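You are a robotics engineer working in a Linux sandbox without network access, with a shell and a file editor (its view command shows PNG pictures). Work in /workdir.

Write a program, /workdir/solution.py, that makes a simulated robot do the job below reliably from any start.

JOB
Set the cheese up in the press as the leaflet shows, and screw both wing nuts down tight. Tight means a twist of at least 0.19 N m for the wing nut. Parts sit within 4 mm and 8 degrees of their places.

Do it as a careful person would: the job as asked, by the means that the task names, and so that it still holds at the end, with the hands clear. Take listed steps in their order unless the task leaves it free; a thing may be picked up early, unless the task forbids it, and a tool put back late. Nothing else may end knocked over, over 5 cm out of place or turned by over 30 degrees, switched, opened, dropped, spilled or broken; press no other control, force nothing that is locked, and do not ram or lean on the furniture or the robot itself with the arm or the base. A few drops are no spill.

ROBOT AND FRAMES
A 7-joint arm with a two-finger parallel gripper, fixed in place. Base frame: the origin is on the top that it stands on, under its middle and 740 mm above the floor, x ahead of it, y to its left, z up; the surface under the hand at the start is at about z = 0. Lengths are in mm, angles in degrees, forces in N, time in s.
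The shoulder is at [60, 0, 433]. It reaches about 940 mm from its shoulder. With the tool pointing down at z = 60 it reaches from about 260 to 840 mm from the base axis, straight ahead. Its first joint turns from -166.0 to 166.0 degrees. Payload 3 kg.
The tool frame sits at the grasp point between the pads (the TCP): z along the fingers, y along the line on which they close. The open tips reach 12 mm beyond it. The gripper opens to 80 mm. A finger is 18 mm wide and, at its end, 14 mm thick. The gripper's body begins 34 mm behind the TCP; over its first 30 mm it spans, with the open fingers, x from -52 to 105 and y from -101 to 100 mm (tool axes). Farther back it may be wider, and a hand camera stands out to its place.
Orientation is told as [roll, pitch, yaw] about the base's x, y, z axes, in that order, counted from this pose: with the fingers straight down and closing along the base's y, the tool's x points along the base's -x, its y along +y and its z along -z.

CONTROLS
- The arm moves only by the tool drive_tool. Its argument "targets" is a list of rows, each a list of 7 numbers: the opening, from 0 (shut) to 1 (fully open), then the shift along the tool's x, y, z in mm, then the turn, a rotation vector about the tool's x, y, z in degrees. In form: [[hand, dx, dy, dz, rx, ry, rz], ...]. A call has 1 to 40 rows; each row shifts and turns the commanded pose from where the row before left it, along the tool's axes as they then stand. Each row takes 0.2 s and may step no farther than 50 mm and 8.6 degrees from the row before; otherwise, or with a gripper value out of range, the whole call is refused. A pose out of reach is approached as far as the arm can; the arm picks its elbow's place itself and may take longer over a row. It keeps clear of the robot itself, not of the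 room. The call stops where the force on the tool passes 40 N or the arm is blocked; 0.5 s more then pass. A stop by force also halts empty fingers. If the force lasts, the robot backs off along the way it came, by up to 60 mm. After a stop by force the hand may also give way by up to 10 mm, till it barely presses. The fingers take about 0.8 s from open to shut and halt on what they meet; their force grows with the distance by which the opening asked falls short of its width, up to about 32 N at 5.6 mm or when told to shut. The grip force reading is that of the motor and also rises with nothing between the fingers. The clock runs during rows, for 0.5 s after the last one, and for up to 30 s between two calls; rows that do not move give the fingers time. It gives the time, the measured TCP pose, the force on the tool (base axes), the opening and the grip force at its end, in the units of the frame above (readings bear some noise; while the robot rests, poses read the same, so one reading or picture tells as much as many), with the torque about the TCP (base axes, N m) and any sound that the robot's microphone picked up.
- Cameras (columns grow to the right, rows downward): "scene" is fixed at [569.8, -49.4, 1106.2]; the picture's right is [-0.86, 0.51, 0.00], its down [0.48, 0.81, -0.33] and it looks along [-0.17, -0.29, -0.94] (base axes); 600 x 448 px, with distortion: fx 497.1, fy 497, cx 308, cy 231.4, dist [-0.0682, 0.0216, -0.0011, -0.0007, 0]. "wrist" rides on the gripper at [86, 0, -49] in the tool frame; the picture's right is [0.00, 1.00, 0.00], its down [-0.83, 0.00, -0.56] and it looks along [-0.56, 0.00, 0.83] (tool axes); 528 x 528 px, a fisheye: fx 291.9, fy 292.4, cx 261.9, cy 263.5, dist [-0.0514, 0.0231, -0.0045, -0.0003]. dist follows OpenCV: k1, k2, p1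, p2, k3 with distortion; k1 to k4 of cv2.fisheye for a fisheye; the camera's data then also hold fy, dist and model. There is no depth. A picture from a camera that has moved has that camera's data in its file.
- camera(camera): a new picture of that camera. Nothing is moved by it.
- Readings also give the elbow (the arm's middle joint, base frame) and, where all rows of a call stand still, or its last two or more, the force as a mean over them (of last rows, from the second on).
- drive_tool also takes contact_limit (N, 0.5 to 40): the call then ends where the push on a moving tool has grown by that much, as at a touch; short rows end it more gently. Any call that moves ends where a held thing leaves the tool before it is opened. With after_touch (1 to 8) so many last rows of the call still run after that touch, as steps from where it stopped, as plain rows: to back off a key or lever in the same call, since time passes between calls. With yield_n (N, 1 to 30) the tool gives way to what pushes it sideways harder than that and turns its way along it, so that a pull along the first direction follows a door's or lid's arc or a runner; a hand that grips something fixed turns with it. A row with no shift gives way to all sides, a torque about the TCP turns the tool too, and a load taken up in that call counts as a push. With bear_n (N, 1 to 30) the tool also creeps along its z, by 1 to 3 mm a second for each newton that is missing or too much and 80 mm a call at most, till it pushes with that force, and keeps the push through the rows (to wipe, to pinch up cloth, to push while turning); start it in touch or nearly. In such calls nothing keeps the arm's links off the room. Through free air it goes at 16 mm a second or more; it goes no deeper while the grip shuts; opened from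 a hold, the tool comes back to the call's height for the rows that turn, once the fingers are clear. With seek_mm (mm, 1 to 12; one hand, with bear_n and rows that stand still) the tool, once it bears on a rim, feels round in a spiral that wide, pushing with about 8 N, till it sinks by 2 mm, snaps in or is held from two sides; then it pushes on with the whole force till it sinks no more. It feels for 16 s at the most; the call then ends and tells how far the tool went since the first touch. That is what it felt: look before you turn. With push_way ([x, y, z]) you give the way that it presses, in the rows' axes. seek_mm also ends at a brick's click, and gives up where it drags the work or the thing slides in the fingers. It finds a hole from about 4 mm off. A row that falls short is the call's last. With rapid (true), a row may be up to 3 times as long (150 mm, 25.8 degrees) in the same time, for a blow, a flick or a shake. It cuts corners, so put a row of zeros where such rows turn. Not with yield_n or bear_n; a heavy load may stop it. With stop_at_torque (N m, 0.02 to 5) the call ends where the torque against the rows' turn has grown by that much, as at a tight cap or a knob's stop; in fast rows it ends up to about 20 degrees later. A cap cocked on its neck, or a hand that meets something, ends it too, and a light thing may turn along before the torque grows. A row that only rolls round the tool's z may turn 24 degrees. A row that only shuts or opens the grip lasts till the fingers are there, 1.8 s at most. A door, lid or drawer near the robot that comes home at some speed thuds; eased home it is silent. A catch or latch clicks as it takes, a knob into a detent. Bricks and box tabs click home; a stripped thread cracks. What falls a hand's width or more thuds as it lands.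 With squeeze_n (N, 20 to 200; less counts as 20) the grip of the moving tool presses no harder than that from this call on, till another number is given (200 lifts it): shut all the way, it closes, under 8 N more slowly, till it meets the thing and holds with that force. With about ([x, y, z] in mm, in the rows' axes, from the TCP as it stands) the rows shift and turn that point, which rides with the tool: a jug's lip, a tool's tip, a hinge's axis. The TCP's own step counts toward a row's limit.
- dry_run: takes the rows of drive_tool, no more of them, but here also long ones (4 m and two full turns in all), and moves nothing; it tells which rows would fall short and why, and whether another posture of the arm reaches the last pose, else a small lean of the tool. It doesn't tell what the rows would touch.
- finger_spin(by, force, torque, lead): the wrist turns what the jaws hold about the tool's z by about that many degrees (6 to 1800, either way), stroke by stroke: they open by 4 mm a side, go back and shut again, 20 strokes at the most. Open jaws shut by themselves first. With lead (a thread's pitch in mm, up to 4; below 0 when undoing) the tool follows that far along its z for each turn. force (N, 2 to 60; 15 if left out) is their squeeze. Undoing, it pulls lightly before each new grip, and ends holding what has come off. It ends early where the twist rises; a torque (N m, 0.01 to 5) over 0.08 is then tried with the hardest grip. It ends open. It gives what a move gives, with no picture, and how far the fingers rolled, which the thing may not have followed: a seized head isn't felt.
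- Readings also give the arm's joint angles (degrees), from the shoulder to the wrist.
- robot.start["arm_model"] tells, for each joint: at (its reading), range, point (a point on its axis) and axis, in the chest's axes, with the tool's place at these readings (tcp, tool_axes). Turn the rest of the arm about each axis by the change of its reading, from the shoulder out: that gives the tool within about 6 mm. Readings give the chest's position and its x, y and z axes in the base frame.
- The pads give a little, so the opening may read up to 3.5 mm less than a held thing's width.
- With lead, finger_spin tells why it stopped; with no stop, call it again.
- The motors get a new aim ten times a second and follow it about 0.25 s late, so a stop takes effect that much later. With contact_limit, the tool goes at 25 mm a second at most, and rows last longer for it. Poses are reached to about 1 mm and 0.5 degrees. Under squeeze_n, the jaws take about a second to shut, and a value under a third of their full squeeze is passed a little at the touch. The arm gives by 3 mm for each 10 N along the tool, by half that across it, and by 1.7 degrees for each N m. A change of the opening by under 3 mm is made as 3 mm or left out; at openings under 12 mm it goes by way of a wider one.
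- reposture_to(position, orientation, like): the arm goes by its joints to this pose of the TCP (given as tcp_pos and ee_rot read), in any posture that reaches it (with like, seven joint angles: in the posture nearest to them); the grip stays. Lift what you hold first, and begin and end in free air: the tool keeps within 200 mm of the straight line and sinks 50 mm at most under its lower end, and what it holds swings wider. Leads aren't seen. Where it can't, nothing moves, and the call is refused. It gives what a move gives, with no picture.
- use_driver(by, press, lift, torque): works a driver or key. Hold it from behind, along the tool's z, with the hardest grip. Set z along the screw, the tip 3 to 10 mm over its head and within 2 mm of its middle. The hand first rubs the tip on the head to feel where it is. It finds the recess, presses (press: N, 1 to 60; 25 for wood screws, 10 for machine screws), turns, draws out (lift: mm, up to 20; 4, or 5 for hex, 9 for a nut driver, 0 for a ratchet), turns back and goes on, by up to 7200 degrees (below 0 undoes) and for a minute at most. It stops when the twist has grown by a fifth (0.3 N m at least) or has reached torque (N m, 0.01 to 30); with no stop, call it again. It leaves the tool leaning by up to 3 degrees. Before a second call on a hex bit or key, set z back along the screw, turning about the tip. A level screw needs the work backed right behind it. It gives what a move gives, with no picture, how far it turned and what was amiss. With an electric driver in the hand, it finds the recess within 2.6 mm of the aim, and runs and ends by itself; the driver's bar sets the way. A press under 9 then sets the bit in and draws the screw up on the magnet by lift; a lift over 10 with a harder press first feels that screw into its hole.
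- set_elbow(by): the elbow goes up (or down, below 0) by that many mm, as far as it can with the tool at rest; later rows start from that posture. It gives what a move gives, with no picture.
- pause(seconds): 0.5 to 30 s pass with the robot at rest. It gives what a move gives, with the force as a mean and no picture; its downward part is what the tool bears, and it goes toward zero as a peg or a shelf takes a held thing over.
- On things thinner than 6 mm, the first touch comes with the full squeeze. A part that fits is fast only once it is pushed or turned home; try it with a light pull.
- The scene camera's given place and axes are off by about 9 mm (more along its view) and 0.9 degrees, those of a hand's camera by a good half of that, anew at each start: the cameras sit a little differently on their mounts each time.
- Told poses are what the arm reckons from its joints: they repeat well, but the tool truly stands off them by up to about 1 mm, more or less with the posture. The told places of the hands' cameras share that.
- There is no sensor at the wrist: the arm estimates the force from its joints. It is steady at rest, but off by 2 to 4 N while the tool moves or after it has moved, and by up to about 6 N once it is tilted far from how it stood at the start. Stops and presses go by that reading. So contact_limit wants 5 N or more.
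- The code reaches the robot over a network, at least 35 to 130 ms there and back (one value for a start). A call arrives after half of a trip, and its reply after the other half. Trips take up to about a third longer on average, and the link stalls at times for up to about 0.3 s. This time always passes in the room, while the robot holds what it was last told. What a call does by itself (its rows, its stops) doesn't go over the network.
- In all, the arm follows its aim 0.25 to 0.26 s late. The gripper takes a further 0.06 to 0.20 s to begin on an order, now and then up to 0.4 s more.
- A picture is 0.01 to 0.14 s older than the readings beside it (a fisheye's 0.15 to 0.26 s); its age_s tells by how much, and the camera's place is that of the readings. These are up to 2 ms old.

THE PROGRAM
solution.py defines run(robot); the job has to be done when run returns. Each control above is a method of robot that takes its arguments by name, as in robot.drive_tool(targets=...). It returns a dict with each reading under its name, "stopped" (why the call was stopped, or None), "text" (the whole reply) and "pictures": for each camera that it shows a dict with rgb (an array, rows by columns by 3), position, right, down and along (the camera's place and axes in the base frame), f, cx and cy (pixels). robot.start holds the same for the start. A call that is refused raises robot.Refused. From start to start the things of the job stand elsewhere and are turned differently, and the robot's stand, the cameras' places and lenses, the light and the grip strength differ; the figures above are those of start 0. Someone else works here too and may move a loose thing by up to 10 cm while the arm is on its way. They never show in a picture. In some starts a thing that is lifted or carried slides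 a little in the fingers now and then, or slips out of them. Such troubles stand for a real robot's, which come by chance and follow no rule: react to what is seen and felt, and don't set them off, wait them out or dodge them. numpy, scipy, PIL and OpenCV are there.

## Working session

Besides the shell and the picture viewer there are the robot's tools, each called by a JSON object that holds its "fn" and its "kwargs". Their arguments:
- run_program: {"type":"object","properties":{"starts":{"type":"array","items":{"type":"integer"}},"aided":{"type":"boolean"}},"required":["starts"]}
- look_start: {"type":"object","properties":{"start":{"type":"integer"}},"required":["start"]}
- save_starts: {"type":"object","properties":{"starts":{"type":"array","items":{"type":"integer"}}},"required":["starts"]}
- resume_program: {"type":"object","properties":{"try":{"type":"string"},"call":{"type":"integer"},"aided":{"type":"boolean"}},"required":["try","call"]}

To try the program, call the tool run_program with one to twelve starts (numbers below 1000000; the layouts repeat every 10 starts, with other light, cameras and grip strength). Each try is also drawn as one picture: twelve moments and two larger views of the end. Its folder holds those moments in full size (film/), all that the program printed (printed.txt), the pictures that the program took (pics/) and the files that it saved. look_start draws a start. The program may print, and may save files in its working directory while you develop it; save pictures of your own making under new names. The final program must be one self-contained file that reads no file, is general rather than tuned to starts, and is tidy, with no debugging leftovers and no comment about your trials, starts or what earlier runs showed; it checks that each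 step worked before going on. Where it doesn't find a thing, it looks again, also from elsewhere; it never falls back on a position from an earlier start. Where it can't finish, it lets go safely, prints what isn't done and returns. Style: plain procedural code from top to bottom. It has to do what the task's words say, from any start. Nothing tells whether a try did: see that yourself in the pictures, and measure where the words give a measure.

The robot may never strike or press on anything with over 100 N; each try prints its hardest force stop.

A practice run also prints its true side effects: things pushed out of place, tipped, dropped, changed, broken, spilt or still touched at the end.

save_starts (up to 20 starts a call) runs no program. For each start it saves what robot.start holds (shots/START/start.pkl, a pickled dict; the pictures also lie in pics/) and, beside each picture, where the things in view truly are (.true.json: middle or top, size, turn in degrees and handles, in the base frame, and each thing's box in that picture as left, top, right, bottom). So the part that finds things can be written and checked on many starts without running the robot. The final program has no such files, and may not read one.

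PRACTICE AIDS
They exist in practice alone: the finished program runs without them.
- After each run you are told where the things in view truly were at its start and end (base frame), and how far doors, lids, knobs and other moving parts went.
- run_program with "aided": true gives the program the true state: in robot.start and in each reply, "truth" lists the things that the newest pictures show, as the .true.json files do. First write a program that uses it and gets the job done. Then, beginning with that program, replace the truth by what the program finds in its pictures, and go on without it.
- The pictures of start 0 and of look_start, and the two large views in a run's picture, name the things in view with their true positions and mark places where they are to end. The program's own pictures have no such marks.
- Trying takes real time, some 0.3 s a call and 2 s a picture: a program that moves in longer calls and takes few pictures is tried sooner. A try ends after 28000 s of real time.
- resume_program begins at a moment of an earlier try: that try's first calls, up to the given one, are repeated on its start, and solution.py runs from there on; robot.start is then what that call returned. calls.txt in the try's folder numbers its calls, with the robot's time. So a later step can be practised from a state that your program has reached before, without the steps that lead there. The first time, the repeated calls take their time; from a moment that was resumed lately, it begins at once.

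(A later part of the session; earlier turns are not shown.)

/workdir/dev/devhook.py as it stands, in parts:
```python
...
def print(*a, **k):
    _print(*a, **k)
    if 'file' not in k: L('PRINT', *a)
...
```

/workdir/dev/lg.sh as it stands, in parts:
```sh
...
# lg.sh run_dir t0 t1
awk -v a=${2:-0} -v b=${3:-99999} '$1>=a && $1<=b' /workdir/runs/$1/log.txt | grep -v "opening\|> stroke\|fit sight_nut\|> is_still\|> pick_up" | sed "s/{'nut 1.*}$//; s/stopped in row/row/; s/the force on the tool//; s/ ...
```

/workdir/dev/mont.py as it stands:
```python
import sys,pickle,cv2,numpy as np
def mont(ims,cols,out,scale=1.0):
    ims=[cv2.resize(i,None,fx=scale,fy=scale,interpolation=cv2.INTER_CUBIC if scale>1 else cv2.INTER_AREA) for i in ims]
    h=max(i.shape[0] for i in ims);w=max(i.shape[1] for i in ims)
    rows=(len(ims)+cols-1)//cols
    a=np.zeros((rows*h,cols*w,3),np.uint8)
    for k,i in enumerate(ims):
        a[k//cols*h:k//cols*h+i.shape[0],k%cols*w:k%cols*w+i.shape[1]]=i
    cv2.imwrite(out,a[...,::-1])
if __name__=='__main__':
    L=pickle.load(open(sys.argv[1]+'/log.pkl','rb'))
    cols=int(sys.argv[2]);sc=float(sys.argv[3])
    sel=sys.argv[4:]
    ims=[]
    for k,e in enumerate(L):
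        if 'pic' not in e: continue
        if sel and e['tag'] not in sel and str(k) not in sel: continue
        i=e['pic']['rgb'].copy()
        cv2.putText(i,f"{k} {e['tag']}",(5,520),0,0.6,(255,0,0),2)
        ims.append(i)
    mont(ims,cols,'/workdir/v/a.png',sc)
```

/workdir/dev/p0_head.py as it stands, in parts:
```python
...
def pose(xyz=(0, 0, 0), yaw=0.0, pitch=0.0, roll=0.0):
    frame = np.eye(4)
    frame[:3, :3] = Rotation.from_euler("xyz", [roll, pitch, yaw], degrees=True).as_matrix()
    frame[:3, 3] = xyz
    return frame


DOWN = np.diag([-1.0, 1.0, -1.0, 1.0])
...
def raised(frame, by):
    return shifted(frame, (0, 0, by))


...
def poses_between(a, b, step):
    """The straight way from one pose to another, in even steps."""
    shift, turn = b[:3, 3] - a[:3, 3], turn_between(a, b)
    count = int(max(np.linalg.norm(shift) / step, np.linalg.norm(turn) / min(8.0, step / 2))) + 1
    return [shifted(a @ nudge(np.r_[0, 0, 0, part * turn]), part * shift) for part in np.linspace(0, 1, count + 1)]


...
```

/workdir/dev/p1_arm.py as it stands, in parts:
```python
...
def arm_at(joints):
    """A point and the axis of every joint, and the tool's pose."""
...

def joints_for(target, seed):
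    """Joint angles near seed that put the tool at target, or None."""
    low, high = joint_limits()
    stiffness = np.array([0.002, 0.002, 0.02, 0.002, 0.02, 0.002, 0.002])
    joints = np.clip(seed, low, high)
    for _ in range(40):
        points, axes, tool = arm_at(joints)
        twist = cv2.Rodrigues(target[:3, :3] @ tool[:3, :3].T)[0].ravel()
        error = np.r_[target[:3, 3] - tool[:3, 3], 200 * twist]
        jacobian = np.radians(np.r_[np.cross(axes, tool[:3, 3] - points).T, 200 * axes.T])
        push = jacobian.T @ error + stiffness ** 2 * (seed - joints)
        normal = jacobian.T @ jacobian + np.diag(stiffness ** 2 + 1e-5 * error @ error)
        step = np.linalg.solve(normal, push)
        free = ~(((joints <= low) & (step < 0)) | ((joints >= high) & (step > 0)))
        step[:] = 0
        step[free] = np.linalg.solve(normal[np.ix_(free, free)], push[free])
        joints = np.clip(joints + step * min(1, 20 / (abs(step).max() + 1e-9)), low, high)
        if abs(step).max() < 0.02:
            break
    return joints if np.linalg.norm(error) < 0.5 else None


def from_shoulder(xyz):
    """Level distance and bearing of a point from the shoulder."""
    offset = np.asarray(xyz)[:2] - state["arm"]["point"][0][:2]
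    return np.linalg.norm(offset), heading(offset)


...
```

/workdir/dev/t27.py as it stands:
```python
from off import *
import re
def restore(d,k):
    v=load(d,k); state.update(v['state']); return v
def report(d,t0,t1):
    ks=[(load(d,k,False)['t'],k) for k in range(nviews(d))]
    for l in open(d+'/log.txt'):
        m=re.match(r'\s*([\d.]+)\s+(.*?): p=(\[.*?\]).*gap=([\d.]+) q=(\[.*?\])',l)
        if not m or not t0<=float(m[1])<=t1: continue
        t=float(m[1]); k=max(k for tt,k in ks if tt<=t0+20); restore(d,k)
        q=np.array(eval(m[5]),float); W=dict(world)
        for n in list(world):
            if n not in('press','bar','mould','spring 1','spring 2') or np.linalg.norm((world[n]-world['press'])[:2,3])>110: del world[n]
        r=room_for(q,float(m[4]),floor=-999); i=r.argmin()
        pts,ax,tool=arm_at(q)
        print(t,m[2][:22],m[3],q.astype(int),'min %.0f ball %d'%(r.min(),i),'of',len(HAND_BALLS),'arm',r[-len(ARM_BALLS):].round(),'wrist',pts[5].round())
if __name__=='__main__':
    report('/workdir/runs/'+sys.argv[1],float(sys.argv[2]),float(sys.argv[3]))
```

View /workdir/v/a.png

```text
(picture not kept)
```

```bash
cd /workdir/dev; awk '($1>=100 && $1<=262) || ($1>=600 && $1<=772)' ../runs/024_start65/log.txt | grep -v "look_round\|travelled\|> is_still\|> pick_up" | sed "s/{'nut 1.*}$//; s/  */ /g; s/ T=\[[^]]*\]//" | cut -c1-190
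```

```text
 102.9 look 13 is_still_there p=[668.5 95. 166.1] rpy=[ 0. 0.3 -179.8] gap 18.9
 102.9 find mould 140 p=[670.6 43. 0. ] rpy=[0. 0. 0.] 0.83 0.18 0.13 0.15 0.2 
 105.0 opening 28: p=[668.8, 95.9, 165.9] rot=[0.0, 0.3, -179.8] F=[-0.2, 0.6, 1.5] gap=27.9 q=[8, 34, 1, 112, -1, 33, -170] 
 108.7 drive feel_to 11 {'contact_limit': 7.0}: p=[670.4, 94.2, 76.3] rot=[0.3, -0.3, -179.8] F=[-0.5, 0.6, 2.3] gap=27.9 q=[9, 46, 0, 107, -1, 27, -171] 
 109.9 opening 0: p=[670.2, 94.1, 76.6] rot=[0.2, -0.3, -179.7] F=[0.0, 1.0, 2.3] gap=4.7 q=[8, 46, 0, 107, -1, 27, -171] 
 110.9 look 14 grip p=[670.2 94.1 76.6] rpy=[ 0.2 -0.3 -179.7] gap 4.7
 110.9 fit_near sits_in_hand mould p=[670.7 42.9 0.2] rpy=[ 0. -0.4 -179.7] 0.68 change p=[-0.1 0.2 0.2] rpy=[ 0. -0.4 -0. ] 
 115.2 PRINT Mishap: the mould slipped out of the fingers.
 115.2 > back_off 
 117.3 opening 16: p=[670.4, 93.8, 161.0] rot=[0.1, 0.1, -179.8] F=[-0.4, 0.7, 0.1] gap=16.1 q=[7, 35, 1, 111, -2, 33, -170] 
 120.2 drive back_off 7 {'contact_limit': 20}: p=[670.4, 94.1, 220.8] rot=[0.1, 0.1, -179.8] F=[-0.7, 0.7, 0.1] gap=16.1 q=[7, 28, 2, 112, -2, 39, -170] 
 120.2 > search_for mould 
 134.8 find_fallen mould 180 p=[671.4 44.1 -0.2] rpy=[-0.4 -0.1 0. ] 0.82 0.81 0.82 0.31 0.45 0.38 0.36 0.44 0.33 0.82 0.53 0.28 0.52 0.49 0.31 0.43 0.81 0.21 
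 134.8 > grip mould 
 141.9 look 18 is_still_there p=[671.3 95.3 166.1] rpy=[ 0.1 0. 180. ] gap 16.1
 141.9 find mould 140 p=[672. 43.7 0. ] rpy=[0. 0. 0.] 0.84 0.18 0.2 0.11 0.13 
 143.3 opening 28: p=[671.3, 95.3, 166.1] rot=[0.1, 0.0, 180.0] F=[0.1, 0.8, 2.4] gap=27.9 q=[8, 35, 1, 111, -1, 34, -170] 
 146.8 drive feel_to 10 {'contact_limit': 7.0}: p=[672.7, 95.5, 76.6] rot=[0.1, -0.1, 180.0] F=[-0.1, 0.7, 2.4] gap=27.9 q=[8, 47, 1, 107, -2, 27, -170] 
 148.0 opening 0: p=[672.4, 95.6, 76.4] rot=[0.0, 0.0, 179.9] F=[0.0, -1.0, 1.4] gap=4.7 q=[7, 47, 1, 107, -2, 26, -170] 
 149.0 look 19 grip p=[672.4 95.6 76.4] rpy=[ 0. 0. 179.9] gap 4.7
 149.0 fit_near sits_in_hand mould p=[672.1 44.6 0.1] rpy=[ 0. -0.4 179.9] 0.61 change p=[-0.1 -0.8 0.1] rpy=[ 0. -0.4 0. ] 
 153.4 PRINT Mishap: the mould slipped out of the fingers.
 153.4 > back_off 
 155.4 opening 16: p=[672.3, 95.9, 161.8] rot=[-0.3, 0.0, -180.0] F=[-0.1, 0.3, 1.0] gap=16.1 q=[7, 35, 2, 111, -1, 34, -170] 
 158.3 drive back_off 7 {'contact_limit': 20}: p=[672.4, 95.3, 221.8] rot=[-0.2, 0.0, -180.0] F=[0.4, 0.7, 1.4] gap=16.1 q=[6, 28, 2, 112, -2, 40, -170] 
 158.3 > search_for mould 
 172.8 find_fallen mould 180 p=[669.9 110.5 0.3] rpy=[ 0.3 -0.1 -0. ] 0.83 0.83 0.82 0.36 0.51 0.54 0.49 0.54 0.35 0.83 0.82 0.35 0.82 0.24 0.39 0.84 0.82 0.26 
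 172.8 > grip mould 
 180.0 look 23 is_still_there p=[656.7 61. 166. ] rpy=[ 0. 0. 165.2] gap 16.1
 180.0 find mould 140 p=[669.9 110. 0. ] rpy=[0. 0. 0.] 0.82 0.19 0.16 0.19 0.14 
 181.3 opening 28: p=[656.7, 61.0, 166.0] rot=[0.0, 0.0, 165.2] F=[-1.3, 0.6, 2.5] gap=27.9 q=[5, 32, 1, 116, -1, 32, -159] 
 185.2 drive feel_to 11 {'contact_limit': 7.0}: p=[656.4, 59.8, 75.1] rot=[0.1, 0.1, 165.0] F=[-1.0, 0.3, 1.3] gap=27.9 q=[4, 45, 1, 112, -3, 24, -157] 
 186.2 opening 0: p=[656.6, 59.8, 75.5] rot=[0.0, 0.1, 165.0] F=[-0.5, -0.3, 1.3] gap=4.7 q=[4, 45, 2, 112, -3, 24, -158] 
 187.2 look 24 grip p=[656.5 59.8 75.5] rpy=[ -0.1 0.1 165. ] gap 4.7
 187.2 fit_near sits_in_hand mould p=[668.5 108.2 0.4] rpy=[ -0.2 -0.6 165. ] 0.69 change p=[0.7 2.2 0.3] rpy=[-0.1 -0.6 0. ] 
 190.8 PRINT Mishap: the mould slipped out of the fingers.
 190.8 > back_off 
 193.0 opening 16: p=[656.8, 60.4, 156.5] rot=[0.0, 0.3, 165.1] F=[-1.2, 0.3, 1.3] gap=16.1 q=[3, 34, 3, 116, -3, 30, -157] 
 196.0 drive back_off 7 {'contact_limit': 20}: p=[655.9, 60.7, 216.9] rot=[0.0, 0.3, 165.1] F=[-0.9, 0.4, 0.7] gap=16.1 q=[2, 26, 4, 117, -3, 37, -157] 
 196.0 > search_for mould 
 210.2 find_fallen mould 180 p=[664. 102.2 -0. ] rpy=[-0.2 -0.1 0. ] 0.78 0.79 0.77 0.53 0.38 0.37 0.51 0.36 0.43 0.52 0.35 0.34 0.77 0.56 0.46 0.32 0.2 0.19 
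 210.2 > grip mould 
 217.0 look 28 is_still_there p=[664.1 153.3 166. ] rpy=[ 0. 0.2 179.9] gap 16.1
 217.0 find mould 140 p=[664.9 101.9 0. ] rpy=[0. 0. 0.] 0.86 0.18 0.19 0.13 0.11 
 218.4 opening 28: p=[664.1, 153.3, 166.0] rot=[0.0, 0.2, 179.9] F=[0.1, 0.9, 2.1] gap=27.9 q=[14, 35, 0, 110, 0, 34, -166] 
 222.1 drive feel_to 10 {'contact_limit': 7.0}: p=[664.8, 152.3, 77.0] rot=[-0.1, -0.2, -180.0] F=[-1.0, -0.2, 2.0] gap=27.9 q=[14, 47, 0, 106, 0, 27, -166] 
 223.2 opening 0: p=[664.8, 152.3, 76.9] rot=[-0.1, -0.2, -180.0] F=[-1.0, -0.1, 2.0] gap=0.0 q=[14, 47, 0, 106, 0, 27, -166] 
 224.2 opening 16: p=[664.7, 152.3, 76.9] rot=[-0.1, -0.2, -180.0] F=[-1.1, -0.1, 2.0] gap=16.1 q=[14, 47, 0, 106, 0, 27, -166] 
 224.2 PRINT Mishap: the fingers did not close well on the mould.
 224.2 > back_off 
 228.2 drive back_off 7 {'contact_limit': 20}: p=[664.8, 152.9, 137.0] rot=[-0.1, -0.2, -180.0] F=[-0.4, 0.7, 0.8] gap=16.1 q=[14, 39, 1, 109, -1, 32, -165] 
 228.2 > search_for mould 
 242.7 find_fallen mould 180 p=[678. 25.4 -0.3] rpy=[-0.2 -0.1 0. ] 0.87 0.47 0.55 0.87 0.87 0.47 0.87 0.32 0.87 0.87 0.31 0.52 0.86 0.54 0.59 0.27 0.21 0.28 
 242.7 > grip mould 
 249.1 look 32 is_still_there p=[678.5 76.5 166.3] rpy=[ -0.2 0.2 -179.9] gap 16.1
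 249.1 find mould 140 p=[678.1 25.2 0. ] rpy=[0. 0. 0.] 0.88 0.15 0.16 0.12 
 250.4 opening 28: p=[678.5, 76.5, 166.3] rot=[-0.2, 0.2, -179.9] F=[-0.3, 0.1, 1.9] gap=27.9 q=[7, 35, 0, 110, 0, 34, -173] 
 254.2 drive feel_to 11 {'contact_limit': 7.0}: p=[678.7, 76.0, 75.2] rot=[-0.2, 0.1, -179.9] F=[-1.1, -0.2, 1.5] gap=27.9 q=[6, 47, 1, 106, -1, 27, -172] 
 255.3 opening 0: p=[678.6, 75.7, 75.2] rot=[0.0, 0.2, 179.9] F=[-1.0, 0.1, 2.1] gap=4.7 q=[6, 47, 1, 106, -1, 27, -172] 
 256.4 look 33 grip p=[678.6 75.7 75.2] rpy=[ 0. 0.2 179.9] gap 4.7
 256.4 fit_near sits_in_hand mould p=[678.9 25.2 -0.1] rpy=[ -0.3 -0.3 179.9] 0.71 change p=[-0.8 0.1 -0.1] rpy=[-0.3 -0.3 0. ] 
 260.3 > aim mould 
 604.4 look 60 is_still_there p=[440.2 30.9 105.7] rpy=[ 0. 0. 14.9] gap 36.6
 604.4 find nut 1 140 p=[441. 31.6 0. ] rpy=[ 0. 0. 14.8] 0.87 
 605.9 opening 43: p=[440.2, 30.9, 105.7] rot=[0.0, 0.0, 14.9] F=[-0.9, 0.6, 2.0] gap=43.4 q=[5, 22, 0, 155, 0, 2, -10] 
 609.6 drive feel_to 11 {'contact_limit': 7.0}: p=[440.7, 31.9, 15.5] rot=[0.0, 0.0, 14.9] F=[-1.0, -0.7, 2.0] gap=43.4 q=[5, 42, 0, 147, 0, -9, -10] 
 610.8 opening 0: p=[440.6, 31.9, 15.4] rot=[0.0, 0.0, 14.9] F=[-1.1, -0.7, 1.9] gap=20.5 q=[5, 42, 0, 147, 0, -9, -10] 
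 611.9 look 61 grip p=[440.6 31.9 15.4] rpy=[ 0. 0. 14.9] gap 20.5
 611.9 fit_near sits_in_hand nut 1 p=[440.2 31.9 1.1] rpy=[ 0. -0.1 14.3] 0.67 change p=[-0.7 0.5 1.1] rpy=[ 0. -0.1 -0.5] 
 611.9 fit_near sits_in_hand nut 1 p=[440.1 31.9 1.1] rpy=[ 0. 0. 14.3] 0.62 change p=[-0.1 0. 0. ] rpy=[ 0. 0. -0.5] 
 615.3 PRINT Mishap: the nut slipped out of the fingers.
 615.3 > back_off 
 617.5 opening 16: p=[440.1, 31.7, 93.5] rot=[0.0, 0.0, 14.9] F=[0.1, 0.6, 2.1] gap=16.1 q=[5, 25, 0, 154, 0, 0, -10] 
 620.5 drive back_off 7 {'contact_limit': 20}: p=[439.8, 31.7, 153.9] rot=[0.0, 0.0, 14.9] F=[-0.2, 0.6, 0.8] gap=16.1 q=[4, 12, 0, 158, 0, 10, -10] 
 620.5 > search_for nut 1 
 630.5 find board 140 p=[313. 8.8 0. ] rpy=[ 0. 0. 15.6] 0.87 0.36 0.43 0.4 0.47 
 630.5 find_fallen nut 1 180 p=[439.7 32.6 0.5] rpy=[ 0.4 -0. 16.7] 0.97 0.97 0.96 0.93 0.93 0.93 0.93 0.93 0.3 0.93 0.93 0.46 0.97 0.39 
 630.5 > grip nut 1 
 653.0 look 65 is_still_there p=[439.7 32.2 106.2] rpy=[ 0.1 0.2 -163.2] gap 16.1
 653.0 find nut 1 140 p=[439.6 31.9 0. ] rpy=[ 0. 0. 16.3] 0.89 0.25 
 654.6 opening 43: p=[439.8, 32.2, 106.2] rot=[0.1, 0.2, -163.2] F=[-0.2, 0.1, 2.1] gap=43.1 q=[5, 22, 0, 156, 0, 2, -192] 
 658.2 drive feel_to 10 {'contact_limit': 7.0}: p=[439.1, 32.6, 15.3] rot=[0.1, 0.1, -163.6] F=[0.1, 2.2, 2.2] gap=43.1 q=[5, 42, -1, 148, -2, -9, -190] 
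 659.9 opening 0: p=[439.2, 32.6, 15.3] rot=[0.1, 0.2, -163.6] F=[0.0, 2.3, 2.4] gap=20.5 q=[5, 42, -1, 148, -2, -9, -190] 
 660.9 look 66 grip p=[439.2 32.6 15.3] rpy=[ 0.1 0.2 -163.6] gap 20.5
 660.9 fit_near sits_in_hand nut 1 p=[440.5 32. 1.5] rpy=[ 0. -0.5 -164.3] 0.75 change p=[-1. 0.1 1.5] rpy=[ 0. -0.5 -0.6] 
 660.9 fit_near sits_in_hand nut 1 p=[440.7 32.1 1.6] rpy=[ -0. 0. -164.3] 0.73 change p=[-0.2 -0. 0.1] rpy=[-0. 0. -0.6] 
 663.3 PRINT Mishap: the nut slipped out of the fingers.
 663.3 > back_off 
 665.3 opening 16: p=[439.3, 32.4, 30.7] rot=[0.1, 0.2, -163.6] F=[-0.3, 0.4, 1.1] gap=16.1 q=[5, 38, -1, 149, -2, -8, -189] 
 668.2 drive back_off 7 {'contact_limit': 20}: p=[439.2, 32.4, 91.1] rot=[0.1, 0.2, -163.6] F=[0.6, 0.4, 0.2] gap=16.1 q=[4, 26, 0, 155, -4, 0, -188] 
 668.2 > search_for nut 1 
 683.9 find board 140 p=[313.1 8.6 0. ] rpy=[ 0. 0. 15.9] 0.89 0.39 0.44 0.41 0.49 
 683.9 find_fallen nut 1 180 p=[439.2 32.3 0.5] rpy=[ 0.2 0.1 16.6] 0.97 0.49 0.96 0.92 0.92 0.62 0.91 0.91 0.96 0.39 
 683.9 > grip nut 1 
 704.9 look 70 is_still_there p=[439.1 32.5 106.1] rpy=[ 0.2 0.1 -163.6] gap 16.1
 704.9 find nut 1 140 p=[439.1 31.6 0. ] rpy=[ 0. 0. 16.1] 0.87 0.37 0.15 
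 706.7 opening 43: p=[439.1, 32.5, 106.1] rot=[0.2, 0.1, -163.6] F=[-1.0, 0.2, 0.6] gap=43.1 q=[5, 22, 0, 156, -1, 2, -191] 
 710.2 drive feel_to 10 {'contact_limit': 7.0}: p=[438.5, 30.6, 15.6] rot=[0.0, -0.1, -163.9] F=[0.9, 0.6, 2.4] gap=43.1 q=[5, 42, -1, 148, -3, -9, -189] 
 711.2 opening 0: p=[438.5, 31.1, 15.6] rot=[0.0, -0.1, -164.2] F=[0.0, 0.3, 2.3] gap=20.5 q=[5, 42, -1, 148, -3, -9, -188] 
 712.3 look 71 grip p=[438.5 31. 15.6] rpy=[ 0. -0.1 -164.2] gap 20.5
 712.3 fit_near sits_in_hand nut 1 p=[440.5 30.7 1.7] rpy=[ -0. -0.6 -164.2] 0.73 change p=[-1.1 1.2 1.7] rpy=[-0. -0.6 -0.3] 
 712.3 fit_near sits_in_hand nut 1 p=[440.9 30.8 1.9] rpy=[ 0. -0. -164.2] 0.69 change p=[-0.3 0. 0.2] rpy=[ 0. -0. -0.2] 
 715.8 PRINT Mishap: the nut slipped out of the fingers.
 715.8 > back_off 
 717.9 opening 16: p=[438.4, 31.0, 98.0] rot=[0.0, -0.1, -164.2] F=[-1.2, 0.0, 1.3] gap=16.1 q=[3, 24, 0, 155, -6, 1, -187] 
 720.8 drive back_off 7 {'contact_limit': 20}: p=[438.3, 30.8, 158.5] rot=[0.0, -0.1, -164.2] F=[0.2, -1.9, 0.9] gap=16.1 q=[-1, 11, 4, 159, -4, 11, -188] 
 720.8 > search_for nut 1 
 727.6 swing off [ 4.6 0.2 0. 159.5 0. 20.3 0. ] [ 11.3 0.2 -6.7 159.5 -0.1 20.3 0.1]
 736.5 find board 140 p=[313.1 8.9 0. ] rpy=[ 0. 0. 15.6] 0.83 0.36 0.38 0.42 
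 736.5 find_fallen nut 1 180 p=[441.7 21.2 0.5] rpy=[-0.3 0.1 15.2] 0.98 0.97 0.97 0.94 0.95 0.95 0.95 0.95 0.95 0.94 0.98 0.41 
 736.5 > grip nut 1 
 759.0 look 75 is_still_there p=[442.2 20.8 106.3] rpy=[ 0.1 -0.3 -165. ] gap 16.1
 759.0 find nut 1 140 p=[441.5 20.5 0. ] rpy=[ 0. 0. 15.2] 0.9 0.33 
 760.8 opening 43: p=[442.2, 20.8, 106.3] rot=[0.1, -0.3, -165.0] F=[-0.6, -0.4, 1.7] gap=43.1 q=[3, 22, 0, 155, -1, 3, -191] 
 764.4 drive feel_to 10 {'contact_limit': 7.0}: p=[441.5, 21.0, 15.4] rot=[0.0, -0.1, -164.8] F=[0.8, 1.8, 1.5] gap=43.1 q=[3, 42, -1, 147, -3, -9, -189] 
 765.5 opening 0: p=[441.5, 21.0, 15.4] rot=[0.0, -0.1, -164.8] F=[0.7, 1.7, 1.5] gap=20.5 q=[3, 42, -1, 147, -3, -9, -189] 
 766.6 look 76 grip p=[441.5 21. 15.4] rpy=[ -0. -0.1 -164.8] gap 20.5
 766.6 fit_near sits_in_hand nut 1 p=[443. 20.1 1.5] rpy=[ 0. 0.1 -165.3] 0.75 change p=[-1.4 0.9 1.5] rpy=[ 0. 0.1 -0.5] 
 766.6 fit_near sits_in_hand nut 1 p=[443. 20.1 1.4] rpy=[ 0. 0. -165.4] 0.72 change p=[ 0. 0. -0.] rpy=[ 0. 0. -0.6] 
 770.1 > aim nut 1 
```

```bash
cd /workdir/dev; cat > t31.py <<'E'
from off import *
import off,re
from t27 import restore
src=open('p1_arm.py').read()
base=src[src.index('def joints_for'):src.index('def from_shoulder')]
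def variant(st): exec(base.replace('[0.002, 0.002, 0.02, 0.002, 0.02, 0.002, 0.002]',str(st)),off.__dict__)
cases=[]
P=re.compile(r'\s*([\d.]+)\s+(.*?): p=(\[.*?\]) rot=(\[.*?\]).*q=(\[.*?\])')
def ps(m): r=eval(m[4]); return pose(eval(m[3]),r[2],r[1],r[0])@DOWN, np.array(eval(m[5]),float)
for d in sorted(glob.glob('/workdir/runs/02[234]_*')):
    L=open(d+'/log.txt').read().split('\n'); last=None; armed=None
    for l in L:
        m=P.match(l)
        if '> set_aside' in l: armed=last
        if m:
            if armed is not None and 'feel_to' in m[2]:
                if armed[0][2,3]<70: cases.append((d,float(m[1]),armed,ps(m)))
                armed=None
            last=ps(m)
        if 'PRINT' in l: armed=None
print(len(cases))
for st in eval(sys.argv[1]):
    variant(st); E=[]
    for d,t,(a,qa),(b,qb) in cases:
        restore(d,1)
        q=qa; up=raised(a,18); over=raised(b,18)
        for h in poses_between(a,up,20)+poses_between(up,over,20)+poses_between(over,b,20):
            n=off.joints_for(h,q); q=q if n is None else n
        e=np.linalg.norm(arm_at(q)[0][5]-arm_at(qb)[0][5]); ax=np.degrees(np.arccos(np.clip(arm_at(q)[1][5]@arm_at(qb)[1][5],-1,1)))
        E.append((e,ax,abs(qa[4])>60))
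        if len(sys.argv)>2 and e>float(sys.argv[2]): print('  ',d[-11:],t,qa.astype(int),qb.astype(int),q.round().astype(int),round(e))
    E=np.array(E); f=E[:,2]>0
    print(st,'folded n',f.sum(),'mean %.0f 90%% %.0f max %.0f'%(E[f,0].mean(),np.percentile(E[f,0],90),E[f,0].max()),'| plain mean %.0f 90%% %.0f max %.0f'%(E[~f,0].mean(),np.percentile(E[~f,0],90),E[~f,0].max()))
E
python3 t31.py "[[0.002, 0.002, 0.02, 0.002, 0.02, 0.002, 0.002],[0.01]*7,[0.01,0.01,0.02,0.01,0.01,0.01,0.01],[0.01,0.01,0.01,0.01,0.005,0.01,0.01],[0.01,0.01,0.01,0.01,0.01,0.01,0.02],[0.02,0.02,0.02,0.02,0.01,0.01,0.01]]"; python3 t31.py "[[0.01]*7]" 14
```

```text
65
[0.002, 0.002, 0.02, 0.002, 0.02, 0.002, 0.002] folded n 41 mean 41 90% 66 max 71 | plain mean 5 90% 7 max 21
[0.01, 0.01, 0.01, 0.01, 0.01, 0.01, 0.01] folded n 41 mean 7 90% 12 max 21 | plain mean 5 90% 6 max 24
[0.01, 0.01, 0.02, 0.01, 0.01, 0.01, 0.01] folded n 41 mean 9 90% 24 max 57 | plain mean 5 90% 6 max 24
[0.01, 0.01, 0.01, 0.01, 0.005, 0.01, 0.01] folded n 41 mean 14 90% 28 max 57 | plain mean 5 90% 6 max 24
[0.01, 0.01, 0.01, 0.01, 0.01, 0.01, 0.02] folded n 41 mean 10 90% 16 max 29 | plain mean 6 90% 11 max 17
[0.02, 0.02, 0.02, 0.02, 0.01, 0.01, 0.01] folded n 41 mean 30 90% 69 max 86 | plain mean 7 90% 16 max 24
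65
   022_start42 489.3 [ 58  40 -11 153 152  14  61] [ 15  46  13 132 106 -10  80] [ 14  47  13 129 117 -11  69] 20
   024_start69 522.2 [ -31   40   -4  139   -5   28 -186] [-136   81   27  132 -126  -15 -189] [-134   79   24  136 -113  -17 -203] 24
   024_start70 333.4 [-12  38 -10 154 150  13  40] [-51  42   6 135 125  -6  39] [-47  42   4 137 116  -4  50] 21
[0.01, 0.01, 0.01, 0.01, 0.01, 0.01, 0.01] folded n 41 mean 7 90% 12 max 21 | plain mean 5 90% 6 max 24
```

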